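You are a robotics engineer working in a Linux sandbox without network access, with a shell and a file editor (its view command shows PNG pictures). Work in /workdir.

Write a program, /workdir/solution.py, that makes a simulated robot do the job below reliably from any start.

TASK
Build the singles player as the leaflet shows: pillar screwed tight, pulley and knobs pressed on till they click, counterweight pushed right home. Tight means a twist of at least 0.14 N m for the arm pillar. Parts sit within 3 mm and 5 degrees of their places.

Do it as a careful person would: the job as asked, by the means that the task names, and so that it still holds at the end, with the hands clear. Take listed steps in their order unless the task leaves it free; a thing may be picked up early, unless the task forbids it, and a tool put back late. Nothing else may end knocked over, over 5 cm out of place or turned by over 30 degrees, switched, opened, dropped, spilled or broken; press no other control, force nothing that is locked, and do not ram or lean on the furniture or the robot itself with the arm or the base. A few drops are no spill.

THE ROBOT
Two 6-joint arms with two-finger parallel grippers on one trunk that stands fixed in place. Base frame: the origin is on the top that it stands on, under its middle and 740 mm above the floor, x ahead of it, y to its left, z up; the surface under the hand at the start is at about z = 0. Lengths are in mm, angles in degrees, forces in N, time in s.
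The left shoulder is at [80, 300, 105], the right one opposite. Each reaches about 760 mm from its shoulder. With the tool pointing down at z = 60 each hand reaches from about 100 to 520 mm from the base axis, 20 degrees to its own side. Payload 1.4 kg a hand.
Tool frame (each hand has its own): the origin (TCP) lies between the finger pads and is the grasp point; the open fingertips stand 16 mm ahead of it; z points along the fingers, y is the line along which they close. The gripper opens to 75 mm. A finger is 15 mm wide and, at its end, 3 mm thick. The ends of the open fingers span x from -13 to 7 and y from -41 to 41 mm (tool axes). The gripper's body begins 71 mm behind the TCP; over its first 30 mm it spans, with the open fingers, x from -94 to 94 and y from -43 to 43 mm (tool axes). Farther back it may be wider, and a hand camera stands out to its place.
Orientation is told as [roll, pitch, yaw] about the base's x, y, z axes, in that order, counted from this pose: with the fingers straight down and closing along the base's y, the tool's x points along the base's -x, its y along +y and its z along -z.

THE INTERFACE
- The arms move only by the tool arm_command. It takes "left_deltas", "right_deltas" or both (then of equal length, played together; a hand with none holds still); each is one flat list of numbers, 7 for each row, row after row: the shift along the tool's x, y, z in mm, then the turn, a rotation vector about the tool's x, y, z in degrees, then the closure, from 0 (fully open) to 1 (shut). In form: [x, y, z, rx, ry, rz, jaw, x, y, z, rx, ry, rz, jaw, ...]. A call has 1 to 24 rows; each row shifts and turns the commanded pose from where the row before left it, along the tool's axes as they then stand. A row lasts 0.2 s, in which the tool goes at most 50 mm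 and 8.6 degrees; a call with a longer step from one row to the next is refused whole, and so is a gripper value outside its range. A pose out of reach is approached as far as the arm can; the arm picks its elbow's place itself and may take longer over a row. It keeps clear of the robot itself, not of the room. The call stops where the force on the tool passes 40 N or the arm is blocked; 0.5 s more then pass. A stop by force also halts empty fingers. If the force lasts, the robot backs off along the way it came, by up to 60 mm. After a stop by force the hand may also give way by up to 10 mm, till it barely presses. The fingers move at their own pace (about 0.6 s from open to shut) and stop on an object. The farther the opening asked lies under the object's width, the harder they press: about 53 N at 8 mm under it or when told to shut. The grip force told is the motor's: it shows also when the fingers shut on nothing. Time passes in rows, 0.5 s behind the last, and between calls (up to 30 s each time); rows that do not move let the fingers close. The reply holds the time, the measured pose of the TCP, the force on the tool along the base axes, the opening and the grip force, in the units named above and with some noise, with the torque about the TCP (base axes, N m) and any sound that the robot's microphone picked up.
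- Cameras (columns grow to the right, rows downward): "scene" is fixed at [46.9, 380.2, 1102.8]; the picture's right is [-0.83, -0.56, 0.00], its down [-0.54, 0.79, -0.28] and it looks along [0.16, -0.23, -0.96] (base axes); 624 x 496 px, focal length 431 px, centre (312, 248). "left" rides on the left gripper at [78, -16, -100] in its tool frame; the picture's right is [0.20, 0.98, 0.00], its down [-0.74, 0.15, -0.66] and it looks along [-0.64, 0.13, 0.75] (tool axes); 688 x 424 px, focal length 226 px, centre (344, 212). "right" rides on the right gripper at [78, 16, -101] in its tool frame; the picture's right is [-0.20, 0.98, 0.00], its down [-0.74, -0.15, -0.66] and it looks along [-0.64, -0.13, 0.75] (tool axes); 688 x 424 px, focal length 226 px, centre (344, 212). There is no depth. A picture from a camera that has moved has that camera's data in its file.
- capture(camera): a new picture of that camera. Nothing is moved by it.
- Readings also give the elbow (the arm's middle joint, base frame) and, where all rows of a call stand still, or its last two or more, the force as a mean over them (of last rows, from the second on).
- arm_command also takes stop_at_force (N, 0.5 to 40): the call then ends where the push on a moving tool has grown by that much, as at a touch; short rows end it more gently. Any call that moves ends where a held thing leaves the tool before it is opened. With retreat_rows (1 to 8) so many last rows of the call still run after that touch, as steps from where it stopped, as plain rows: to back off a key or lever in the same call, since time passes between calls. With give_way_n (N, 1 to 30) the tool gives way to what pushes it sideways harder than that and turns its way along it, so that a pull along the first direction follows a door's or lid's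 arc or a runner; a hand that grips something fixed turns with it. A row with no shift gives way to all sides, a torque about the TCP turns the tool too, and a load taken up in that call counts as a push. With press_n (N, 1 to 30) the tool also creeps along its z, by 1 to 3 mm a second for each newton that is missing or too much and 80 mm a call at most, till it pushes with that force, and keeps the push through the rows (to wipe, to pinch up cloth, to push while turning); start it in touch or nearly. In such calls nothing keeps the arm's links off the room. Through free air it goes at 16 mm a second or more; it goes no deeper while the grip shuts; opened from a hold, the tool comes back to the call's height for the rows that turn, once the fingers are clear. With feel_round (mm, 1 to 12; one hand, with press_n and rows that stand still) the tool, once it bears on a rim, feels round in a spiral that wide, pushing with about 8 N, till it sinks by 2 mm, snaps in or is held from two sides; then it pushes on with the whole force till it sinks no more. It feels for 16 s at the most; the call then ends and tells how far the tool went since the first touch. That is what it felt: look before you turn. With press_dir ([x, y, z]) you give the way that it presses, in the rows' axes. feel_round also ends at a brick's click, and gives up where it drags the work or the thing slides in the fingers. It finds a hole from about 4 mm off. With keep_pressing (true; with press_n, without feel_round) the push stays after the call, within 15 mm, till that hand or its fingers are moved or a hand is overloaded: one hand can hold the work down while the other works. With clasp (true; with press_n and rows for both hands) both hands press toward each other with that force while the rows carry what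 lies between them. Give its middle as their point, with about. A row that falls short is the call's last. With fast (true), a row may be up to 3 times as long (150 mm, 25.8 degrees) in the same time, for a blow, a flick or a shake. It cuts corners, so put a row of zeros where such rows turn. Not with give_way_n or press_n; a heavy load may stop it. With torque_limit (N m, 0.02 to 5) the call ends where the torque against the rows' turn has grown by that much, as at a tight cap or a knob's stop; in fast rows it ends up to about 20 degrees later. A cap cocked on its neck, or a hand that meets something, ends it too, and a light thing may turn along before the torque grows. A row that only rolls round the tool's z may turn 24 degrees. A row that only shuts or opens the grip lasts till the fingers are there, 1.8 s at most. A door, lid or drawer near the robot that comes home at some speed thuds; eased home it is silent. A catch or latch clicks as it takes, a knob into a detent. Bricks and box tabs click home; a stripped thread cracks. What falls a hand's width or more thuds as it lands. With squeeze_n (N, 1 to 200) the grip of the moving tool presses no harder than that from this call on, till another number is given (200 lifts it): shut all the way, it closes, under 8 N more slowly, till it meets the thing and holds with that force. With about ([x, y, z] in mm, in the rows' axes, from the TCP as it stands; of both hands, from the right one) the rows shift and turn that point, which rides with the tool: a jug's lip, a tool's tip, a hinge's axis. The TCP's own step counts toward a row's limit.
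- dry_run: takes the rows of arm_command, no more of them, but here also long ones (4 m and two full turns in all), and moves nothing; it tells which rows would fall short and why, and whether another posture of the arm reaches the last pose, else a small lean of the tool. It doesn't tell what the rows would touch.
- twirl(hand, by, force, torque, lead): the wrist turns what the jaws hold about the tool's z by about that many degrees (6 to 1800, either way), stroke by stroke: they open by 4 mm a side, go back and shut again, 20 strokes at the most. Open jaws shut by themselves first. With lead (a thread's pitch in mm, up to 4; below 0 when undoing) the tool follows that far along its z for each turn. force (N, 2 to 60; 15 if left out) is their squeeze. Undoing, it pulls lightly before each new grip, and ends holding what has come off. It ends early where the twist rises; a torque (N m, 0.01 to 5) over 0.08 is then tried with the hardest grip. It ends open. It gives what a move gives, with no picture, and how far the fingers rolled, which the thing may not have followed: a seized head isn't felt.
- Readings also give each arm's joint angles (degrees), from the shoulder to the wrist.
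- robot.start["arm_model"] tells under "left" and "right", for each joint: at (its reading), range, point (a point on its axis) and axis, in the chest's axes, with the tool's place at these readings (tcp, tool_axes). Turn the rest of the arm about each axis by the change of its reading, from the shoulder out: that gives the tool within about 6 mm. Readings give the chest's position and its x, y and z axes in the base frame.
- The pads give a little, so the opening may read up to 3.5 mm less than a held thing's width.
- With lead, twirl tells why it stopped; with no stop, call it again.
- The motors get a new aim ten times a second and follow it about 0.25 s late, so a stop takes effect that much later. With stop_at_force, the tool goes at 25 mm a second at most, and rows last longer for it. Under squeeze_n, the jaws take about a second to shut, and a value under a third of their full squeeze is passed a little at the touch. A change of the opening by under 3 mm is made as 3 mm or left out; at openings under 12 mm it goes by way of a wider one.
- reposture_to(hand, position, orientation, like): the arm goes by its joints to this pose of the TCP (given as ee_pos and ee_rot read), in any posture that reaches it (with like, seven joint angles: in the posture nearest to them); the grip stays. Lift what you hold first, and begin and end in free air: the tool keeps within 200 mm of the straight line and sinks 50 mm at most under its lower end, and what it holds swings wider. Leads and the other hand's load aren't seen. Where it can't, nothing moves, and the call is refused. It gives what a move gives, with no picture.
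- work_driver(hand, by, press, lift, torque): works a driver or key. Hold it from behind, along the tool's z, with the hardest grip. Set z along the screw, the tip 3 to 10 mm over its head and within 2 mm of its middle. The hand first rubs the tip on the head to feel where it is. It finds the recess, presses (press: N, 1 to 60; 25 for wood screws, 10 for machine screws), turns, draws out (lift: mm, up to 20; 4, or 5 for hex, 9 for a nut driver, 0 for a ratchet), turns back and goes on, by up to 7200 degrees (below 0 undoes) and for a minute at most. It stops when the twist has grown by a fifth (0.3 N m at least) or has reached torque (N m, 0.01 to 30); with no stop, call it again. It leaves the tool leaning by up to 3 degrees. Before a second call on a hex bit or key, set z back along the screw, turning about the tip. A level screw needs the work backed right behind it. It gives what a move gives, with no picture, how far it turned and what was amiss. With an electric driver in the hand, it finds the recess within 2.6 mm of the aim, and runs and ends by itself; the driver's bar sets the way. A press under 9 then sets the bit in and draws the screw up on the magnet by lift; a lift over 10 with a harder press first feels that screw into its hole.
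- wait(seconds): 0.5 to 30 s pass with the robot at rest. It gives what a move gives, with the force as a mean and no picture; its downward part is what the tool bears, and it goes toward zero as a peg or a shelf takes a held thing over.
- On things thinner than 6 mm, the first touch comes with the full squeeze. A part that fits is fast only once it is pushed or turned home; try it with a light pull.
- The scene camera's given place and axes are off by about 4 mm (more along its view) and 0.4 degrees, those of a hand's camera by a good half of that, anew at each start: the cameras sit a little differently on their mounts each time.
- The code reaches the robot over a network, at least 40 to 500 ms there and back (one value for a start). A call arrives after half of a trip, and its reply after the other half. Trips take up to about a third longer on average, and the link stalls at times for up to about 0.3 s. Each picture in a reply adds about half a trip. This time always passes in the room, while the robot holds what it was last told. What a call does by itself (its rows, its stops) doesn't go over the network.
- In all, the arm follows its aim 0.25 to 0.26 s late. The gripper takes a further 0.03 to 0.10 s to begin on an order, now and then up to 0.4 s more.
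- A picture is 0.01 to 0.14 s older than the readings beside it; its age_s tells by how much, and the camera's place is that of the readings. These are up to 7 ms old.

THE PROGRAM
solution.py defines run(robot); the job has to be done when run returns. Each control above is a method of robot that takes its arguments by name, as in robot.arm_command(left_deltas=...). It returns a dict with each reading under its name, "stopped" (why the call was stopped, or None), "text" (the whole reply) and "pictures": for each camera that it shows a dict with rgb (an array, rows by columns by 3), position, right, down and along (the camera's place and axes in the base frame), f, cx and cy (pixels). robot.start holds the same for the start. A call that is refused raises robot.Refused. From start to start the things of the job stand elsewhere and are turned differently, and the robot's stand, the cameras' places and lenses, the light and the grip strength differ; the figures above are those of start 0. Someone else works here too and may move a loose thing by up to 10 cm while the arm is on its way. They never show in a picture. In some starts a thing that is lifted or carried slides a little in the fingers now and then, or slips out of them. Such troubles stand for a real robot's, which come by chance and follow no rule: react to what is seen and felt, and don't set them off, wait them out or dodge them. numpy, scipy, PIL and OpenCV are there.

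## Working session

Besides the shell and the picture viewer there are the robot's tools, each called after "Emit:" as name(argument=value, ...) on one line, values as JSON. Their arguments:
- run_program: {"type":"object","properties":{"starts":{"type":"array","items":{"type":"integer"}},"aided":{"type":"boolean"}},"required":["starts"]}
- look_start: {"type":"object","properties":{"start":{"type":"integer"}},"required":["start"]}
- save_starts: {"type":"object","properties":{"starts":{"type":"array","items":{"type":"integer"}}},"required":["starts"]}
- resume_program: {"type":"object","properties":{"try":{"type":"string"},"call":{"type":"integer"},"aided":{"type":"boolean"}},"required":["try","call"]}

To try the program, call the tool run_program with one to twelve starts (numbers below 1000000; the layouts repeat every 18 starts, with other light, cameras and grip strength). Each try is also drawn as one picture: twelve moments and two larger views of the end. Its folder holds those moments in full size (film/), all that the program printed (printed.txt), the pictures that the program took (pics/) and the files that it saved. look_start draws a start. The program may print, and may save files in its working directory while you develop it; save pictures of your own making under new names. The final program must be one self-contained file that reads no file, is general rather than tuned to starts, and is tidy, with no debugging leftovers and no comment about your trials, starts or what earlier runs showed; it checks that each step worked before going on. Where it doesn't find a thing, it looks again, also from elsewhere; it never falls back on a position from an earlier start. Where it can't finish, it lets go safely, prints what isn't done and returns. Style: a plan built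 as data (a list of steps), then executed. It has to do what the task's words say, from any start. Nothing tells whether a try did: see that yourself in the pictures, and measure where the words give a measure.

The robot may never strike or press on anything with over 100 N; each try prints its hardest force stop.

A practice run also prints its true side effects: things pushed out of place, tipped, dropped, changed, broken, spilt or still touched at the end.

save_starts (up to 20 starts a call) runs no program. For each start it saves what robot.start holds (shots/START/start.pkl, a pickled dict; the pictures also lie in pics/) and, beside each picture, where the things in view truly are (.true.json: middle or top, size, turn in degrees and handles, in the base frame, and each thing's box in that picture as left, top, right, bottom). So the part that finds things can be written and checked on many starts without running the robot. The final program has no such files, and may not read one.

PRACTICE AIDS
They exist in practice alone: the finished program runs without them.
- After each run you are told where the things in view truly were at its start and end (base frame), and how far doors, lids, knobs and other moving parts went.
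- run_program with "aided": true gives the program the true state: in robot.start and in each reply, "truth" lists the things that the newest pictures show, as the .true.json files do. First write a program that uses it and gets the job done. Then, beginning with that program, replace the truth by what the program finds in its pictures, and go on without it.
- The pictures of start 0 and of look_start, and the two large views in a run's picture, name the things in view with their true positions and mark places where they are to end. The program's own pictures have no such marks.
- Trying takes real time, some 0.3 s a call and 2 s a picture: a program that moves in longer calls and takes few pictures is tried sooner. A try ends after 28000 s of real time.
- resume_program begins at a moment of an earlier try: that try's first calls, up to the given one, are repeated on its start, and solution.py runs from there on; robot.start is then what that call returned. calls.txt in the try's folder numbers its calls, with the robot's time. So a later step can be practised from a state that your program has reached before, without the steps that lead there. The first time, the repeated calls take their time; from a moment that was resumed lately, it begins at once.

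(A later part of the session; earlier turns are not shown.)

```bash
cd /workdir; cat src/a_geom.py src/b_kit.py
```

```text
"""Builds the singles player from its kit, with two soft arms that work by sight and feel.

The arms first calibrate themselves on the plinth and the mat and find the parts by fitting
models to their pictures. Then they work through PLAN, one part after the other.
Lengths are in mm and angles in degrees; a pose is a 4 x 4 matrix.
"""
import copy
import itertools
import re
from collections import namedtuple
from contextlib import suppress
from dataclasses import dataclass, replace
from functools import cache
from operator import attrgetter

import cv2
import numpy as np
from scipy.optimize import least_squares, linprog
from scipy.spatial import ConvexHull
from scipy.spatial.transform import Rotation


class Trouble(Exception):
    """A move did not work out as it was meant to."""


class Adrift(Trouble):
    """The plinth has been moved."""


class Astray(Trouble):
    """A part is not where, or not as, it was thought to be."""


# ---------------------------------------------------------------- poses and solids

EYE = np.eye(4)
UP = np.array([0., 0., 1.])


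def shift(x=0., y=0., z=0.):
    T = EYE.copy()
    T[:3, 3] = x, y, z
    return T


def turn(i, j, angle):
    T = EYE.copy()
    T[i, i] = T[j, j] = np.cos(np.radians(angle))
    T[j, i] = np.sin(np.radians(angle))
    T[i, j] = -T[j, i]
    return T


def rx(angle):
    return turn(1, 2, angle)


def ry(angle):
    return turn(2, 0, angle)


def rz(angle):
    return turn(0, 1, angle)


def twist(v):
    """The pose that a shift and a rotation vector make."""
    T = shift(*v[:3])
    T[:3, :3] = cv2.Rodrigues(np.radians(np.asarray(v[3:], float)))[0]
    return T


def untwist(T):
    w = np.array([T[2, 1] - T[1, 2], T[0, 2] - T[2, 0], T[1, 0] - T[0, 1]]) / 2
    sine = norm(w)
    angle = np.degrees(np.arctan2(sine, (np.trace(T) - 2) / 2))
    return np.r_[T[:3, 3], w * angle / max(sine, 1e-12)]


def inv(T):
    out = EYE.copy()
    out[:3, :3] = T[:3, :3].T
    out[:3, 3] = -T[:3, 3] @ T[:3, :3]
    return out


def move(T, points):
    return np.asarray(points) @ T[:3, :3].T + T[:3, 3]


def unmove(T, points):
    return (points - T[:3, 3]) @ T[:3, :3]


def norm(v):
    return np.sqrt(np.einsum('...i,...i', v, v))


def unit(v):
    return v / np.maximum(norm(v), 1e-12)[..., None]


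def heading(v):
    return np.degrees(np.arctan2(v[1], v[0]))


def levelled(X, z):
    """The pose X set upright at height z."""
    return shift(X[0, 3], X[1, 3], z) @ rz(heading(X[:, 0]))


def untilted(X):
    """The turn of X, with its steepest axis set plumb."""
    steepest = X[:3, np.argmax(abs(X[2, :3]))]
    axis = np.cross(steepest * np.sign(steepest[2]), UP)
    return twist(np.r_[0, 0, 0, unit(axis) * np.degrees(np.arcsin(norm(axis)))]) @ shift(*-X[:3, 3]) @ X


def dotted(lines, step):
    """Points along straight lines, and the lines' direction at each."""
    points, ways = [np.zeros((0, 3))], [np.zeros((0, 3))]
    for a, b in lines:
        a, b = np.asarray(a, float), np.asarray(b, float)
        n = max(1, int(norm(b - a) / step))
        points.append(a + (np.arange(n)[:, None] + .5) / n * (b - a))
        ways.append(np.tile(unit(b - a), (n, 1)))
    return np.vstack(points), np.vstack(ways)


def loop(corners):
    return list(zip(corners, corners[1:] + corners[:1]))


def circle(radius, z, n):
    a = np.arange(n) * 2 * np.pi / n
    return np.c_[radius * np.cos(a), radius * np.sin(a), z + 0 * a]


class Solid:
    """A convex body, or a ring if it has a bore along its own z; `at` places it, and `lines` show on it."""

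    def __init__(self, corners, at=EYE, bore=0., colour=None, lines=(), step=1.2):
        corners = np.asarray(corners, float)
        hull = ConvexHull(corners)
        self.at, self.bore, self.colour = at, bore, colour
        self.corners = corners[hull.vertices]
        self.planes = hull.equations[np.unique(hull.equations.round(3), axis=0, return_index=True)[1]]
        self.middle = (corners.min(0) + corners.max(0)) / 2
        self.centre, self.radius = move(at, self.middle), norm(corners - self.middle).max()
        creases = [corners[np.delete(face, k)] for i, face in enumerate(hull.simplices)
                   for k, j in enumerate(hull.neighbors[i])
                   if i < j and hull.equations[i, :3] @ hull.equations[j, :3] < .999]
        self.dots = np.vstack([self.corners, dotted(creases, max(3.5, self.radius / 12))[0]])
        self.rims = dotted(lines, step)

    def moved(self, T):
        other = copy.copy(self)
        other.at, other.centre = T @ self.at, move(T, self.centre)
        return other

    def grown(self, by):
        other = copy.copy(self)
        other.planes, other.radius = self.planes - (0, 0, 0, by), self.radius + by
        return other

    def gap(self, points):
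        """How far each point lies outside, at least."""
        p = unmove(self.at, points)
        gaps = (p @ self.planes[:, :3].T + self.planes[:, 3]).max(-1)
        return np.maximum(gaps, self.bore - norm(p[..., :2])) if self.bore else gaps

    def hides(self, eye, points, grow=0.):
        """Which points this body screens from the eye."""
        eye = unmove(self.at, eye)
        rays = unmove(self.at, points) - eye
        far = norm(rays)
        rays /= far[:, None]
        to = self.middle - eye
        near = np.flatnonzero(to @ to - (rays @ to) ** 2 < (self.radius + grow) ** 2)
        hidden = np.zeros(len(points), bool)
        if len(near):
            rays = rays[near]
            slope = rays @ self.planes[:, :3].T
            meet = (grow - .05 - self.planes[:, :3] @ eye - self.planes[:, 3]) / (slope + 1e-12)
            enter = np.where(slope < 0, meet, 0).max(1)
            leave = np.minimum(np.where(slope >= 0, meet, 1e9).min(1), far[near] - .3)
            widest = np.maximum(*(norm((eye + rays * t[:, None])[:, :2]) for t in (enter, leave)))
            hidden[near] = (enter < leave) & (widest >= self.bore - grow)
        return hidden

    def limbs(self, eye):
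        """The lines of the outline that depend on where it is seen from."""
        return []

    def edges(self, eye):
        points, ways = dotted(self.limbs(unmove(self.at, eye)), 1.2)
        return (move(self.at, np.vstack([self.rims[0], points])),
                np.vstack([self.rims[1], ways]) @ self.at[:3, :3].T)


class Lathe(Solid):
    """A turned body, given by (radius, z) pairs; marks are further circles that show."""

    def __init__(self, profile, marks=(), **more):
        widest = max(r for r, _ in profile)
        sides = 12 if widest < 5 else 24 if widest < 50 else 48
        super().__init__(np.vstack([circle(r, z, sides) for r, z in profile]), **more)
        self.profile = profile
        rims = np.vstack([circle(r, z, int(14 + 24 * np.sqrt(max(r - 2, 0)))) for r, z in [*profile, *marks]])
        self.rims = rims, unit(np.cross(UP, rims))
        if self.bore:
            self.dots = np.vstack([self.dots, *(circle(self.bore, z, 48) for _, z in profile)])

    def limbs(self, eye):
        lines = []
        for (r0, z0), (r1, z1) in zip(self.profile, self.profile[1:]):
            cosine = (r0 + (r1 - r0) * (eye[2] - z0) / (z1 - z0)) / max(norm(eye[:2]), 1e-6)
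            if abs(cosine) < 1 and z1 - z0 > 2.5:
                for side in (1, -1):
                    T = rz(heading(eye) + side * np.degrees(np.arccos(cosine)))
                    lines.append(move(T, [(r0, 0, z0), (r1, 0, z1)]))
        return lines


class Box(Solid):
    """A box whose upright edges may be rounded; marks are further lines that show."""

    def __init__(self, low, high, rounded=0., marks=(), **more):
        (x0, y0, z0), (x1, y1, z1) = low, high
        self.rounded, self.span = rounded, (z0, z1)
        self.posts = np.array([(x1, y1), (x0, y1), (x0, y0), (x1, y0)]) - rounded * np.array(
            [(1, 1), (-1, 1), (-1, -1), (1, -1)])
        ring = [post + rounded * np.array([np.cos(a), np.sin(a)]) for i, post in enumerate(self.posts)
                for a in (i + np.linspace(0, 1, 4 if rounded else 1)) * np.pi / 2]
        lines = [line for z in self.span for line in loop([(*p, z) for p in ring])]
        uprights = [] if rounded else [((*p, z0), (*p, z1)) for p in ring]
        super().__init__([(*p, z) for p in ring for z in self.span], lines=[*lines, *uprights, *marks], **more)

    def limbs(self, eye):
        lines = []
        for (i, post), side in itertools.product(enumerate(self.posts if self.rounded else []), (1, -1)):
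            away = eye[:2] - post
            a = np.radians(heading(away)) + side * np.arccos(min(1, self.rounded / norm(away)))
            if (a - i * np.pi / 2) % (2 * np.pi) < np.pi / 2:
                lines.append([(*(post + self.rounded * np.array([np.cos(a), np.sin(a)])), z) for z in self.span])
        return lines


def placed(solids, T):
    return [solid.moved(T) for solid in solids]


def dots_of(solids):
    return np.vstack([move(solid.at, solid.dots) for solid in solids])


class Obstacles:
    """Solids that stand on the table, gathered for quick questions about the room between them."""

    def __init__(self, solids):
        self.solids = solids
        self.centres = np.array([s.centre for s in solids])
        self.radii = np.array([s.radius for s in solids])
        self.dots = [move(s.at, s.dots) for s in solids]

    def room(self, movers, enough, hopeless=0.):
        """The least gap to the moving solids; it counts no further than `enough`."""
        least = enough
        for mover in movers:
            dots = move(mover.at, mover.dots)
            for i in np.flatnonzero(mover.gap(self.centres) - self.radii < least):
                if self.solids[i].gap(mover.centre) - mover.radius < least:
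                    least = min(least, self.solids[i].gap(dots).min(), mover.gap(self.dots[i]).min())
                    if least < hopeless:
                        return least
        return least


# ---------------------------------------------------------------- the kit and the leaflet's steps

MAT_TOP, CRADLE_BED, PLINTH_TOP = 8., 11., 46.
TABLE_END = 600.    # how far the table reaches to either side of the mat's middle
SPINDLE, IDLER_POST, MOTOR = shift(-38.1, 5.1), shift(-68.8, 36), shift(-87.2, 54.4)
STUD, SOCKET = shift(100.3, 58.3), shift(100.4, -32)
VOLUME_SHAFT, SPEED_SHAFT = shift(45, -84.1), shift(-112.2, -86.3)


def rod(radius, z0, z1, **more):
    return Lathe([(radius, z0), (radius, z1)], **more)


def ring(radius, bore, height, **more):
    return rod(radius, 0, height, bore=bore, marks=[(bore, 0), (bore, height)], **more)


def frame(x, y, z):
    return loop([(x, y, z), (-x, y, z), (-x, -y, z), (x, -y, z)])


def fork(x, y, top, gap, floor):
    """A black bar with a slot across its top."""
    outline = [(x, 0), (x, top), (gap, top), (gap, floor), (-gap, floor), (-gap, top), (-x, top), (-x, 0)]
    front, back = ([(a, side, z) for a, z in outline] for side in (y, -y))
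    blocks = ((-x, x), (0, floor), [*loop(front), *loop(back), *zip(front, back)]), *(
        ((side * gap, side * x), (floor, top), []) for side in (1, -1))
    return [Solid(list(itertools.product(xs, (-y, y), zs)), lines=lines, colour='black') for xs, zs, lines in blocks]


PLINTH = [Box((-135, -107.9, -30.4), (135, 107.9, 0), 7.5, step=3, colour='brown'),
          rod(3.5, 0, 46.5, at=SPINDLE), rod(3, 0, 18.3, at=IDLER_POST),
          rod(2.5, 0, 12.5, at=MOTOR), rod(7.6, 0, 1, at=MOTOR),
          rod(4.1, 0, 12.8, at=STUD), rod(16, 0, 1.1, at=STUD),
          rod(3, 0, 9.9, at=VOLUME_SHAFT), rod(3, 0, 10, at=SPEED_SHAFT),
          Box((-12.2, -10.25, 0), (12.2, 10.25, 11.7), 2, frame(8.4, 6.3, 11.7), at=SOCKET)]
MAT = [Box((-155, -410, -8), (155, 410, 0), 20, step=6, colour='blue')]
CRADLE = [Box((-14, -15, 0), (14, 15, 6), at=shift(y=-275))]
LEAFLET = [Solid([(x, y, z) for x, z in ((0, 0), (135, 265), (193, 0)) for y in (-210, 210)], colour='white')]
TABLE = Box((-70, -900, -40), (900, 900, 0), step=100)
MAST = [rod(49, 0, 45), rod(38, 45, 115), Solid(np.vstack([circle(24, 100, 8), circle(30, 650, 8) - (190, 0, 0)]))]
FOOT_PLATES = [Box((6, y - 114, 0), (103, y + 114, 12), step=100) for y in (300, -300)]


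@dataclass(eq=False)
class Part:
    """A loose part. Its own frame has z along its bore or post, and its foot at z = 0."""
    name: str
    solids: list            # the fingers take the first of them
    band: tuple             # the stretch of z where they may take it
    folds: int = 0          # how many ways round it fits; 0 for any
    sides: tuple = ()       # if it is not round: the turns about z from which it can be taken
    two_faced: bool = False  # the same either way up
    spare: float = 1.7      # how far the fingertips stay above its underside
    swinging: int = 0       # how many of its last solids shift with the play that it has when it is built in

    def width(self, side):
        return np.ptp(move(rz(-side), self.solids[0].corners)[:, 1])

    def lowest(self, X):
        return min(move(X @ solid.at, solid.corners)[:, 2].min() for solid in self.solids)

    def middle(self, X):
        return move(X, self.solids[0].middle)

    def yaws(self, attitude, step):
        """The turns about the upright, so far apart, that make a difference to the part in that attitude."""
        if abs(attitude[2, 2]) < .5:
            return range(0, 180 if self.two_faced else 360, step)
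        return range(0, 360 // self.folds if self.folds else 1, step)

    def attitudes(self):
        """The ways in which it may come to rest, upright first."""
        ways = [EYE, ry(90)] + [ry(180)] * (not self.two_faced) + [ry(-90), rx(90)] * bool(self.folds)
        extents = [np.ptp(dots_of(placed(self.solids, way)), axis=0) for way in ways]
        return [way for way, size in zip(ways, extents) if way is EYE or size[2] < 2 * size.min()]


ALONG_TUBE = shift(0, 0, 12) @ rx(-90)
PIVOT_TO_WEIGHT, WEIGHT_LENGTH = 27., 18.3      # the first from the pivot's front to the seated weight's
BEARING = Part('brass bearing', [Lathe([(13.45, 0), (13.9, .45), (13.9, 9.55), (13.45, 10)], [(3.9, 0), (3.9, 10)],
                                       colour='yellow')], (0, 10), two_faced=True)
HUB = Part('platter hub', [rod(26, 0, 10, marks=[(4, 0)], colour='black'),
                           Lathe([(15.1, 10), (15.1, 18.5), (13.6, 20)], [(3.7, 20)], colour='black')], (0, 10))
PULLEY = Part('motor pulley', [Lathe([(8, 0), (8, 14.85), (7.25, 16)], [(3.3, 0)], colour='yellow')], (0, 16))
IDLER = Part('idler wheel', [rod(17, 0, 17.2, marks=[(3.8, 0), (3.8, 17.2)], colour='orange')], (0, 17),
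             two_faced=True)
PLATTER = Part('spoked platter', [ring(24.9, 15.7, 10, colour='grey'), ring(86, 64.6, 10, colour='grey'),
                                  *(Box((24, -7.5, 1), (64.6, 7.5, 9), step=2.5, at=rz(a), colour='grey')
                                    for a in (45, 135, 225, 315))],
               (0, 10), folds=4, sides=(0, 90, 180, 270), two_faced=True, swinging=4)
ADAPTER = Part('singles adapter', [Lathe([(18.5, 0), (18.5, 9.9), (15.1, 14.4)], [(3.7, 14.4), (3.7, 0)],
                                         colour='yellow')], (0, 10))
PILLAR = Part('arm pillar', [Lathe([(13.2, 0), (13.2, 29), (12.2, 30)], [(4.5, 0)], colour='grey'),
                             Lathe([(3, 30), (3, 52.7), (1.8, 54)], colour='grey')], (6, 30))
REST = Part('arm rest', fork(7.8, 5.7, 48, 5.6, 39.2), (18, 39), folds=2, sides=(0, 90, 180, 270))
TONE_ARM = Part('tone arm', [rod(11.9, 0, 22, marks=[(4, 22)], colour='black'),
                             rod(4.55, -124.8, -8, at=ALONG_TUBE, colour='grey'),
                             rod(7, 10, 15.6, at=ALONG_TUBE, colour='black'),
                             rod(4.3, 15.6, 41.1, at=ALONG_TUBE, colour='grey'),
                             Box((-8.9, -156.3, 13), (8.9, -124.8, 16.6), colour='black'),
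                             Box((-6.4, -154.2, 0), (6.4, -133.5, 13), colour='red'),
                             Box((8.9, -146.4, 14.6), (21.1, -141.7, 15.8), colour='black')],
                (0, 22), folds=1, sides=(90, 270, 65, 115, 245, 295), swinging=6)
WEIGHT = Part('counterweight', [rod(11.6, 0, WEIGHT_LENGTH, marks=[(5.3, 0), (5.3, WEIGHT_LENGTH)], colour='black')],
              (0, 18), two_faced=True, spare=6, swinging=1)
VOLUME_KNOB = Part('volume knob', [Lathe([(14.25, 0), (14.25, 16.8), (13.05, 18)], [(4, 0)], colour='cream')],
                   (2.5, 18))
SPEED_KNOB = Part('speed knob', [Lathe([(10.25, 0), (10.25, 16.8), (9, 18)], [(4, 0)], colour='red')], (2.5, 18))


@dataclass(eq=False)
class Step:
    part: Part
    how: str            # 'slip' on, 'press' on, 'click' on, 'screw' on, or 'squeeze' on from behind
    seat: np.ndarray    # where it ends, in the plinth's frame
    travel: float       # how far it slides along its own z from the first touch to its seat
    stiff: float = 0.   # the last stretch of that way, which takes more than a light push

    @property
    def force(self):
        """The most that it may take to push the part to its seat."""
        return 30 if self.how in ('press', 'click') else 12


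PLAN = [
    Step(BEARING, 'press', SPINDLE, 46.5, 39),
    Step(HUB, 'slip', SPINDLE @ shift(z=10), 36.5),
    Step(PULLEY, 'click', MOTOR @ shift(z=2), 10.5, 3.5),
    Step(IDLER, 'slip', IDLER_POST, 18.3),
    Step(PLATTER, 'slip', SPINDLE @ shift(z=20), 10),
    Step(ADAPTER, 'slip', SPINDLE @ shift(z=30), 16.5),
    Step(PILLAR, 'screw', STUD @ shift(z=2), 10.8, 4.2),
    Step(REST, 'slip', SOCKET, 11.7),
    Step(TONE_ARM, 'slip', STUD @ shift(z=32), 24),
    Step(WEIGHT, 'squeeze', STUD @ shift(z=32) @ ALONG_TUBE @ shift(z=15.6), 25.7, 19),
    Step(VOLUME_KNOB, 'click', VOLUME_SHAFT @ shift(z=1), 9, 2.5),
    Step(SPEED_KNOB, 'click', SPEED_SHAFT @ shift(z=1), 9, 2.5),
]
PARTS = [step.part for step in PLAN]
```

```bash
cd /workdir; cat src/c_sight.py src/d_arm.py
```

```text
# ---------------------------------------------------------------- pictures and model fitting

COARSE = (7, 5, 3.5, 2.3, 1.5, 1, .7, .6)       # how far off, in pixels, an edge is looked for, round by round
FINE = COARSE[2:]
SUPPORT = attrgetter('support')

# Colours as log(red / green), log(blue / green) and log(brightness / the mat's), with how far each strays.
COLOURS = {'table': ((.14, -.32, .1), (.055, .075, .28)),
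           'blue': ((-.17, .17, 0), (.035, .035, .35)),
           'brown': ((.33, -.26, -.45), (.06, .08, .3)),
           'white': ((.02, -.04, .55), (.04, .06, .2)),
           'grey': ((-.01, 0, .05), (.05, .07, .28)),
           'black': ((-.02, .04, -1.1), (.07, .1, .4)),
           'red': ((1.05, -.07, -.25), (.25, .12, .35)),
           'orange': ((.65, -.58, -.1), (.12, .14, .35)),
           'yellow': ((.2, -1.15, -.2), (.12, .33, .55)),
           'cream': ((.06, -.22, .38), (.03, .05, .17))}
NAMES = list(COLOURS)
MISTAKEN = {('grey', 'white'): 1, ('grey', 'cream'): .5, ('grey', 'black'): .2, ('cream', 'white'): .9,
            ('cream', 'grey'): .3, ('black', 'grey'): .2, ('red', 'orange'): .3, ('orange', 'red'): .3}   # true, seen
LIKENESS = np.array([[MISTAKEN.get((true, seen), true == seen) for true in NAMES] for seen in NAMES], np.float32)


class Camera:
    """One of the robot's cameras; the mat's blue in its first pictures sets its white balance."""

    def __init__(self, robot, name):
        self.robot, self.name = robot, name
        self.samples = []       # tones from where the mat is to be expected

    def capture(self):
        view = View(self.robot.capture(camera=self.name)['pictures'][self.name])
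        view.names = self.colour_names(view)
        return view

    def mat_tone(self, view, tones):
        """How the mat looks to this camera: it is the bluest thing on the table in front of the robot."""
        if len(self.samples) < 12:
            v, u = np.mgrid[:view.size[1]:6, :view.size[0]:6].reshape(2, -1)
            rays = view.rays(np.c_[u, v])
            spots = view.eye - rays * view.eye[2] / np.minimum(rays[:, 2:], -.01)
            self.samples.append(tones[v, u][(abs(spots[:, :2] - (355, 0)) < (150, 550)).all(1)])
        samples = np.vstack(self.samples)
        blueness = samples[:, 1] - samples[:, 0]
        return np.median(samples[blueness > np.percentile(blueness, 95) - .12], axis=0)

    def colour_names(self, view):
        """The nearest of COLOURS for each pixel."""
        smooth = cv2.GaussianBlur(view.rgb.astype(np.float32), (0, 0), .6) + 4
        r, g, b = np.log(smooth).transpose(2, 0, 1)
        tones = np.dstack([r - g, b - g, np.log(smooth.mean(2))])
        tones -= np.float32(self.mat_tone(view, tones) - COLOURS['blue'][0])
        misses = [np.square(norm((tones - np.float32(mean)) / np.float32(stray))) + 2 * np.log(stray).sum()
                  for mean, stray in COLOURS.values()]
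        return np.where(smooth.min(2) > 224, NAMES.index('white'), np.argmin(misses, axis=0)).astype(np.uint8)


def camera_pose(picture):
    T = shift(*picture['position'])
    T[:3, :3] = Rotation.from_matrix(np.c_[picture['right'], picture['down'], picture['along']]).as_matrix()
    return T


class View:
    """A picture with its camera's pose and the parts of the robot that screen it."""

    def __init__(self, picture):
        self.rgb, self.T = picture['rgb'], camera_pose(picture)
        self.lab = cv2.cvtColor(self.rgb.astype(np.float32) / 255, cv2.COLOR_RGB2Lab)
        self.focal, self.centre = picture['f'], np.array([picture['cx'], picture['cy']]) - .5
        self.size = np.array(self.rgb.shape[1::-1])
        self.names, self.screens = None, []

    @property
    def eye(self):
        return self.T[:3, 3]

    def pixels(self, points):
        p = unmove(self.T, points)
        return self.centre + self.focal * p[..., :2] / np.maximum(p[..., 2:], 1e-3)

    def rays(self, pixels):
        flat = (pixels - self.centre) / self.focal
        return np.concatenate([flat, np.ones_like(flat[..., :1])], -1) @ self.T[:3, :3].T

    def sees(self, points, screens=(), own=()):
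        pixels = self.pixels(points)
        seen = np.flatnonzero(((pixels > 3) & (pixels < self.size - 4)).all(1))
        for solids, grow in ((own, 0), ([*self.screens, *screens], 1.3)):
            for solid in self.in_line(solids, points[seen]):
                seen = seen[~solid.hides(self.eye, points[seen], grow)]
        return np.bincount(seen, minlength=len(points)) > 0

    def in_line(self, solids, points):
        """Those solids that may lie between the eye and the points."""
        if not len(solids) or not len(points):
            return []
        to = np.array([solid.centre for solid in solids]) - self.eye
        middle = points.mean(0)
        ray = middle - self.eye
        share = np.clip(to @ ray / (ray @ ray), 0, 1)
        near = norm(to - share[:, None] * ray) < norm(points - middle).max() + 2 + np.array([s.radius for s in solids])
        return itertools.compress(solids, near)

    def evidence(self, colour, against, stride):
        """Far points behind a grid of pixels, with +1 where the colour shows and -1 where it plainly doesn't."""
        v, u = np.mgrid[stride // 2:self.size[1]:stride, stride // 2:self.size[0]:stride].reshape(2, -1)
        names = self.names[v, u]
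        votes = 1. * (names == NAMES.index(colour)) - np.isin(names, [NAMES.index(name) for name in against])
        far = self.eye + 3000 * self.rays(np.c_[u, v])
        on_table = TABLE.hides(self.eye, far) | (colour == 'white')
        keep = (votes != 0) & on_table & self.sees(self.eye + (far - self.eye) * .3)
        return far[keep], votes[keep]

    def contrast(self, solids, screens):
        """How much more the solids' colours show inside their outline than round it; None if they are out of sight."""
        dots = dots_of(solids)
        corners = self.pixels(dots)
        low, high = np.clip([corners.min(0) - 9, corners.max(0) + 9], 0, self.size - 1).astype(int)
        stride = int(np.sqrt(np.prod(high - low)) / 45) + 1
        v, u = np.mgrid[low[1]:high[1]:stride, low[0]:high[0]:stride].reshape(2, -1)
        rays, likeness = unit(self.rays(np.c_[u, v])), LIKENESS[self.names[v, u]]
        near, far = self.eye + rays * norm(dots.mean(0) - self.eye), self.eye + 3000 * rays
        inside, close, around = (np.array([solid.hides(self.eye, far, grow) for solid in solids]) for grow in (-1, 2, 7))
        own = np.array([likeness[:, NAMES.index(solid.colour)] for solid in solids])
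        shown = inside.any(0) & self.sees(near, screens)
        beside = around.any(0) & ~close.any(0) & self.sees(near)
        if shown.sum() < max(8, .3 * inside.any(0).sum()) or beside.sum() < 8:
            return None
        return (own * inside).max(0)[shown].mean() - (own * around).max(0)[beside].mean()

    def steps(self, pixels, along, across, reach):
        """Where the colour steps, looking across an edge from each pixel, and how much each step counts."""
        offsets = np.arange(-reach - 1, reach + 1.01, .5)
        grid = pixels[:, None] + offsets[:, None] * across[:, None]
        colours = sum(cv2.remap(self.lab, np.float32(grid + side * along[:, None]), None, cv2.INTER_CUBIC,
                                borderMode=cv2.BORDER_REPLICATE) for side in (-1, 0, 1)) / 3
        slope = norm((colours[:, 2:] - colours[:, :-2]) * (1, 1.5, 1.5))
        before, here, after = slope[:, :-2], slope[:, 1:-1], slope[:, 2:]
        peak = (here >= before) & (here > after) & (here > 1.5)
        where = offsets[2:-2] + peak * .25 * (before - after) / np.minimum(before - 2 * here + after, -1e-6)
        return where, peak * here ** 2.5 / (here ** 2 + 36)


@dataclass
class Fit:
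    pose: np.ndarray
    support: float      # the share of the model's visible edges that the pictures show
    count: int          # how many points of its edges were in view
    info: np.ndarray    # how firmly the pictures fix the pose


def fit(views, solids, X, spread, about=None, rounds=COARSE, screens=(), swell=1e-4):
    """Moves a model from the pose X till its edges lie on those in the pictures.

    `spread` tells how far it may shift and turn along the axes of the frame `about`,
    and `swell` by what share the thing may look larger or smaller than its model.
    """
    about = shift(*move(X, solids[0].middle)) if about is None else about
    prior, total, change = np.diag(1 / np.square([*spread, swell])), np.zeros(7), np.zeros(7)
    for blur in rounds:
        found, model = [], placed(solids, X)
        for view in views:
            points, ways = (np.vstack(a) for a in zip(*(solid.edges(view.eye) for solid in model)))
            seen = view.sees(points, screens, model)
            if seen.sum() < 5:
                continue
            points, pixels = points[seen], view.pixels(points[seen])
            along = unit(view.pixels(points + .1 * ways[seen]) - pixels)
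            across = np.c_[-along[:, 1], along[:, 0]]
            p = unmove(view.T, points)
            pull = np.c_[across, -(across * p[:, :2]).sum(1) / p[:, 2]] * view.focal / p[:, 2:]
            pull = pull @ view.T[:3, :3].T
            growth = (pull * (points - move(X, solids[0].middle))).sum(1)
            pull = pull @ about[:3, :3]
            found.append((np.c_[pull, np.radians(np.cross(unmove(about, points), pull)), growth],
                          *view.steps(pixels, along, across, np.ceil(2.5 * blur))))
        if not found:
            return Fit(X, 0., 0, np.zeros((6, 6)))
        J, where, worth = (np.vstack(a) for a in zip(*found))
        change[:6] = 0
        for _ in range(4):
            weights = worth * np.exp(-.5 * np.square((where - (J @ change)[:, None]) / blur))
            mass = weights.sum(1)
            sure = mass / (mass + .5)
            weighted = J.T * sure / (4 * blur ** 2)
            misses = (weights * where).sum(1) / (mass + 1e-9)
            change = np.linalg.solve(weighted @ J + prior, weighted @ misses - prior @ total)
        total[:6] += change[:6]
        X = about @ twist(change[:6]) @ inv(about) @ X
    return Fit(X, sure.mean(), len(sure), (weighted @ J)[:6, :6])


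def best_of(score, start, spread, rounds=9, tries=50):
    """Where the score is highest, by a shrinking random search."""
    random = np.random.default_rng(0)
    best, spread = np.array([start], float), np.array(spread, float)
    for _ in range(rounds):
        guesses = np.vstack([best, best.mean(0) + spread * random.normal(size=(tries, len(spread)))])
        best = guesses[np.argsort([-score(guess) for guess in guesses])[:8]]
        spread = .4 * spread + .6 * best.std(0)
    return best[0]


# ---------------------------------------------------------------- the arms

LOW = np.array([-148., -88, 27, -88, 2, -118])
HIGH = np.array([173., 118, 175, 88, 178, 118])
STRETCHED = 38.     # with the elbow straighter than this, the hand is hard to place
PLAY = np.array([.3, .7, .47, .34, .35, .4])       # how far friction lets each joint trail its command
STIFFNESS = np.array([80., 80, 80, 10, 10, 10])    # of the joints, in N m a radian
# How an arm differs from its readings: joint offsets, the sag of three joints, the shift and tilt of its foot.
USUAL_ERRORS = np.array([0, 0, .2, 0, 0, 0, .43, .13, .45, 0, 0, 0, -.1, -.7])
ERROR_SPREAD = np.array([1, 1, 1, 4, 3, 3, .2, .25, .3, 15, 10, 5, .5, .6])
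PARKED = np.array([-50., -25, 100, 75, 90, 0])
FLEX = .2           # mm a newton that the arm bends without its readings telling
OPEN = 75.
LEEWAY = 10.        # how much nearer than their rough shapes tell the robot may let a hand come to its own arm
GRIPPER = shift(-44, 0, -166.3) @ ry(180)

FINGER = np.array([(7.5, 0, 15.5), (-4, 0, 15.5), (-18, 0, 0), (-45, 0, -36), (-60, 0, -65), (8, 0, -65),
                   (7.5, 3, 15.5), (-4, 3, 15.5), (7.5, 7.6, -10), (8, 25, -55), (8, 25, -70), (-60, 25, -65)])
FINGERS = [Solid(FINGER * (1, side, 1)) for side in (1, -1)]
HAND = [Box((-94, -50, -105), (10, 50, -68), step=50), Box((-82, -38, -205), (-6, 38, -105), step=50)]
CAMERA_BODY = np.array([(x, y, z) for x in (62, 94) for y in (-33, 1) for z in (-84, -120)]
                       + [(0, y, z) for y in (-10, 10) for z in (-118, -145)])
LINKS = [rod(50, -105, 45), Box((-36, -40, 30), (36, 40, 300), step=50),
         Solid([(x, y, z) for y in (-42, 42) for x, z in ((-38, -36), (-38, 96), (40, -36), (280, 25), (280, 96))]),
         Solid([(x, y, z) for y in (-42, 42)
                for x, z in ((-40, -105), (-40, 30), (40, 30), (90, -36), (90, -110))])]

# Edges of the left gripper's two fingers that its camera sees, as from the finger's inner face.
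FINGER_EDGES = {-1: [((6.8, -2.1, 14.7), (6, -7.1, -11.2)), ((6, -7.1, -11.2), (7.2, -24.5, -55.5)),
                     ((7.8, -24.7, -62.3), (8, -4.8, -62.3)), ((-3.1, .9, 13.6), (-21.1, .7, -10.3)),
                     ((-21.1, .7, -10.3), (-40.3, .7, -52.6))],
                1: [((6.7, 2.5, 14.7), (5.9, 7.7, -10)), ((5.9, 7.7, -10), (7.3, 23.4, -53.3)),
                    ((6.6, -.7, 14.1), (7.4, 2.6, -54.2)), ((-18.7, .5, .6), (-43.1, .5, -33.8)),
                    ((7.8, -29.9, -64.2), (7.8, 22.1, -64.1))]}


class Wires(Solid):
    """Lines that show in a picture but screen nothing."""

    def hides(self, eye, points, grow=0.):
        return np.zeros(len(points), bool)


def fingers(width):
    return [finger.moved(shift(y=side * width / 2)) for finger, side in zip(FINGERS, (1, -1))]


def read_pose(position, orientation):
    return shift(*position) @ rz(orientation[2]) @ ry(orientation[1]) @ rx(orientation[0]) @ ry(180)


class Arm:
    """One arm: its kinematics as read and as calibrated, and moves that allow for its soft joints."""

    def __init__(self, robot, name, sounds):
        self.robot, self.name, self.side = robot, name, 1 if name == 'left' else -1
        self.camera, self.camera_body = Camera(robot, name), Solid(CAMERA_BODY * (1, self.side, 1))
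        self.foot, self.errors = np.array([60., 300 * self.side]), USUAL_ERRORS
        self.droop = np.zeros(6)        # the middle of each joint's play
        self.strain = np.zeros(6)       # how far the command leads each joint for the sake of a push
        self.jaw, self.sounds = OPEN, sounds
        self.take(robot.start)
        self.aim, self.home = self.frames(self.q)[-1], self.q
        self.rated_mount = self.mount = inv(self.aim) @ camera_pose(robot.start['pictures'][name])

    # Kinematics

    def frames(self, q):
        """The links' poses and the tool's, going by the readings alone."""
        foot = shift(*self.foot, 105) @ rz(-self.side * q[0])
        upper = foot @ shift(20) @ ry(q[1])
        fore = upper @ shift(z=264) @ ry(q[2] - 90)
        wrist = fore @ shift(245, 0, 60) @ ry(q[3] - 90)
        tool = wrist @ shift(z=-74) @ rx(self.side * (q[4] - 90)) @ rz(self.side * q[5]) @ GRIPPER
        return foot, upper, fore, wrist, tool

    def joints(self, T):
        """The inverse of frames; beyond the arm's length the elbow is straight."""
        T = T @ inv(GRIPPER)
        wrist = T[:3, 3] - (*self.foot, 105)
        azimuth = heading(wrist)
        M = rz(-azimuth) @ T
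        pitch = np.arctan2(M[0, 2], M[2, 2])
        angles = self.elbow(norm(wrist[:2]) - 20 + 74 * np.sin(pitch), wrist[2] + 74 * np.cos(pitch))
        return np.array([-self.side * azimuth, *angles, np.degrees(pitch) - sum(angles) + 180,
                         90 - self.side * np.degrees(np.arcsin(M[1, 2])), self.side * heading(M[1, 1::-1])])

    @staticmethod
    def elbow(out, up):
        """The shoulder's and the elbow's angle that put the forearm's end there."""
        fore = np.hypot(245, 60)
        cosine = np.clip((out ** 2 + up ** 2 - 264 ** 2 - fore ** 2) / (2 * 264 * fore), -1, 1)
        bend = np.arccos(cosine)
        return np.degrees([np.arctan2(out, up) - np.arctan2(fore * np.sin(bend), 264 + fore * cosine),
                           bend + np.arctan2(60, 245)])

    def offsets(self, q, errors):
        """How far the joints truly stand from their readings."""
        upper, fore, hand = np.radians(np.cumsum(q[1:4]) - (0, 90, 180))
        wrist = -1.04 * np.sin(hand)
        elbow = .1 * wrist + .44 * np.cos(fore) + .11 * np.sin(fore)
        return errors[:6] + np.r_[0, errors[6:9] * (elbow + .8 * np.sin(upper), elbow, wrist), 0, 0]

    def footing(self, errors):
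        return shift(*self.foot) @ twist(np.r_[errors[9:], 0]) @ shift(*-self.foot)

    def tool(self, q=None, errors=None):
        """Where the tool truly is."""
        q, errors = self.q if q is None else q, self.errors if errors is None else errors
        return self.footing(errors) @ self.frames(q + self.offsets(q, errors))[-1]

    def solve(self, T, spare=1.5):
        """The readings at which the tool truly is at T, or None if that is too near a joint's limit."""
        true = self.joints(inv(self.footing(self.errors)) @ T)
        q = true - self.offsets(true - self.errors[:6], self.errors)
        return q if (q > LOW + spare).all() and (q < HIGH - spare).all() else None

    def body(self, q=None, width=None):
        """The solids of the hand, and those of the links."""
        q = self.q if q is None else q
        *links, tool = self.footing(self.errors) @ self.frames(q + self.offsets(q, self.errors))
        hand = placed([*fingers(self.width if width is None else width), *HAND, self.camera_body], tool)
        return hand, [link.moved(T) for link, T in zip(LINKS, links)]

    # Commands

    def take(self, reply):
        self.q = self.joints(read_pose(reply[self.name + '_ee_pos'], reply[self.name + '_ee_rot']))
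        self.width, self.stopped, self.text = reply[self.name + '_width'], reply['stopped'], reply['text']
        self.sounds += re.findall('snap|click|pop', ''.join(re.findall('heard:.*', self.text)))

    def resign(self):
        """Gives up the commanded pose for the one that was reached, as the robot does after a stop."""
        self.aim, self.strain = self.frames(self.q)[-1], np.zeros(6)

    def send(self, aims, **options):
        """Commands these poses of the tool, in the readings' terms, one a row."""
        rows = []
        for aim in aims:
            step = untwist(inv(self.aim) @ aim)
            for left in range(int(max(norm(step[:3]) / 49, norm(step[3:]) / 8.4)) + 1, 0, -1):
                step = untwist(inv(self.aim) @ aim) / left
                rows.append([*step, 1 - self.jaw / OPEN])
                self.aim = self.aim @ twist(step)
        for i in range(0, len(rows), 24):
            self.take(self.robot.arm_command(**{self.name + '_deltas': np.ravel(rows[i:i + 24]).tolist()}, **options))
            if self.stopped or 'out of reach' in self.text:
                self.resign() if self.stopped else self.recentre()
                return False
        return True

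    def allows(self, path, last):
        """Whether the robot, which keeps well clear of itself, would go through the path's last postures."""
        picks = np.unique(np.linspace(0, len(path) - 1, 20).round().astype(int))
        aims = [self.aim, *(self.frames(path[i])[-1] for i in picks)]
        rows = [[*untwist(inv(a) @ b), 1 - self.jaw / OPEN] for a, b in zip(aims, aims[1:])]
        try:
            text = self.robot.dry_run(**{self.name + '_deltas': np.ravel(rows).tolist()})['text']
        except self.robot.Refused:
            return True
        short = re.search(r'short: row ([\d, ]+)', text)
        return not short or picks[int(re.findall(r'\d+', short[1])[-1]) - 1] < len(path) - last

    def cramped(self, q):
        """Whether the hand comes near the arm's own foot or the mast."""
        hand, links = self.body(q, OPEN)
        return Obstacles(links[:2] + MAST).room(hand, 36, 36) < 36

    def drive(self, path, strain=None, **options):
        """Takes the joints along a path, leading each by its play and, in touch, by the strain that it is to bear."""
        lead, at = np.clip(self.joints(self.aim) - self.q + self.droop - self.strain, -PLAY, PLAY) - self.droop, self.q
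        self.strain = np.zeros(6) if strain is None else strain
        way, run, aims = np.zeros(6), np.zeros(6), []
        for q in path:
            moving = abs(q - at) > .04
            now = np.where(moving, np.sign(q - at), way)
            run = np.where(now == way, run, 0) + moving * abs(q - at)
            lead = np.where(moving, now * PLAY - self.droop, lead)
            way, at = now, np.where(moving, q, at)
            aims.append(self.frames(np.clip(at + lead + self.strain, LOW + .2, HIGH - .2))[-1])
        done = self.send(aims, **options)
        if done and strain is None:
            self.droop += .4 * (run > .8) * (self.q - self.joints(self.aim) + way * PLAY - self.droop)
        return done

    def nudge(self, goal):
        """A small correction, made with the joints that can make it most exactly."""
        now = self.tool()
        lead = self.joints(self.aim) - self.q + self.droop
        J = np.array([untwist(inv(now) @ self.tool(self.q + row)) for row in np.eye(6)]).T
        scale = np.array([1, 1, 1, .6, .6, .8])
        J, miss = J * scale[:, None], untwist(inv(now) @ goal) * scale
        best = None
        for used in itertools.product((0, 1), repeat=6):
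            A = J * used
            change = np.linalg.solve(A.T @ A + .3 * np.eye(6), A.T @ miss)
            doubt = np.where(lead * np.sign(change) > .3 * PLAY, .1, .2)
            cost = np.square(miss - A @ change).sum() + np.square(A * doubt).sum()
            if best is None or cost < best[0]:
                best = cost, change
        way = np.sign(best[1])
        lead = np.where(way == 0, np.clip(lead, -.5 * PLAY, .5 * PLAY), way * np.maximum(lead * way, .65 * PLAY))
        if not self.send([self.frames(np.clip(self.q + best[1] + lead - self.droop, LOW + .2, HIGH - .2))[-1]]):
            raise Trouble(f'the {self.name} arm was stopped')

    def straight(self, goal, start=None, step=20.):
        """The joints' path for a straight move, or None if it leaves the arm's reach."""
        start = self.tool() if start is None else start
        v, swing = untwist(inv(start) @ goal), abs(self.joints(goal) - self.joints(start)).max()
        n = int(max(norm(v[:3]) / step, norm(v[3:]) / 5, swing / 3.5)) + 1
        path = [self.solve(start @ twist(v * t), .3) for t in np.r_[np.arange(1, n) / n, 1 - .2 / n, 1]]
        return None if any(q is None for q in path) else path

    def strain_for(self, force, q):
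        """How far the command must lead each joint for the tool to push with that force."""
        levers = np.array([self.tool(q + row)[:3, 3] for row in np.eye(6)]) - self.tool(q)[:3, 3]
        return np.degrees(np.degrees(levers / 1000) @ force / STIFFNESS)

    def glide(self, goal, step=20., force=None):
        """Moves the tool straight to the goal, pushing there with the force if one is given."""
        path = self.straight(goal, step=step)
        if path is None:
            raise Trouble(f'the {self.name} arm cannot reach there')
        if not self.drive(path, None if force is None else self.strain_for(force, self.q)) and force is None:
            raise Trouble(f'the {self.name} arm was stopped')

    def settle(self, goal, within):
        """Corrects the tool's pose in free air till it is within so many mm of the goal."""
        for _ in range(5):
            miss = untwist(inv(goal) @ self.tool())
            if norm(miss[:3]) < within and norm(miss[3:]) < 1.2:
                break
            self.nudge(goal)

    def off_line(self, goal, way):
        """How far the tool is beside the line that leads along `way` to the goal."""
        return norm(np.cross((self.tool() - goal)[:3, 3], way))

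    def creep(self, goal, way, until):
        """Steps along `way`, closely on the line to the goal, till that is `until` mm off. Tells if it got there."""
        stalls, was = 0, np.inf
        for _ in range(14):
            miss = (goal - self.tool())[:3, 3]
            short = miss @ way
            if short < until + .6:
                return True
            stalls, was = stalls + 1 if was - short < .3 else 0, short
            if stalls > 2:
                break
            stride = 1.7 if norm(miss - short * way) < .8 else .7
            self.nudge(shift(*way * (stride - short)) @ goal)
        return False

    def push(self, goal, way, most, beyond=1.5):
        """Goes on along `way` till it is past the goal, hears a snap or pushes with `most`.

        The tool keeps the goal's orientation but follows whatever guides it sideways. Gives how far it stays short.
        """
        force, was, heard = 0., None, len(self.sounds)
        for _ in range(25):
            at = self.tool()[:3, 3]
            short = (goal[:3, 3] - at) @ way + FLEX * force
            if was is not None:
                force = max(0., force + .7 * (stride - was + short))
                if short < -beyond or force > most or self.stopped or self.sounds[heard:]:
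                    break
            stride, was = np.clip(short + 3, 5, 5 if was is None else 9), short
            self.glide(shift(*at + stride * way - goal[:3, 3]) @ goal, 4, force * way)
        return short

    def ease(self):
        """Ends a push where the tool stands."""
        self.drive([self.q] * 2, np.zeros(6))

    def recentre(self):
        """Makes the present pose the commanded one, after a call that has moved the command by itself."""
        roll, pitch, yaw = Rotation.from_matrix((self.frames(self.q)[-1] @ ry(180))[:3, :3]).as_euler('xyz', degrees=True)
        self.resign()
        self.take(self.robot.reposture_to(hand=self.name, position=self.aim[:3, 3].tolist(), orientation=[roll, pitch, yaw]))

    def grip(self, width, **options):
        self.jaw = float(np.clip(width, 0, OPEN))
        self.send([self.aim], **options)

    # The hand's camera

    def look(self, beside):
        """Takes a picture; if the arm has stirred since it was last read, it waits and takes another."""
        for _ in range(4):
            view = self.camera.capture()
            if norm(view.eye - (self.frames(self.q)[-1] @ self.rated_mount)[:3, 3]) < 3:
                break
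            self.take(self.robot.wait(seconds=.5))
        view.arm, view.q, view.width, view.beside = self, self.q, self.width, beside
        self.aim_view(view)
        return view

    def aim_view(self, view):
        hand, links = self.body(view.q, view.width)
        view.T, view.screens = self.tool(view.q) @ self.mount, hand[:-1] + links[:2] + view.beside

    def find_mount(self, views):
        """Measures how the camera sits on the hand, from the open fingers in its pictures."""
        lines = [(np.array(line) + (0, side * OPEN / 2, 0)) * (1, self.side, 1)
                 for side, edges in FINGER_EDGES.items() for line in edges]
        views = [copy.copy(view) for view in views]
        for view in views:
            view.T, view.screens = self.rated_mount, []
        wires = [Wires(np.vstack(lines), lines=lines, step=2.5)]
        fits = [fit(views, wires, shift(x, y), (2.5, 2.5, 2.5, .2, .2, .2), self.rated_mount, FINE)
                for x in (-2.5, 2.5) for y in (-2, 2)]
        self.mount = inv(max(fits, key=SUPPORT).pose) @ self.rated_mount
```

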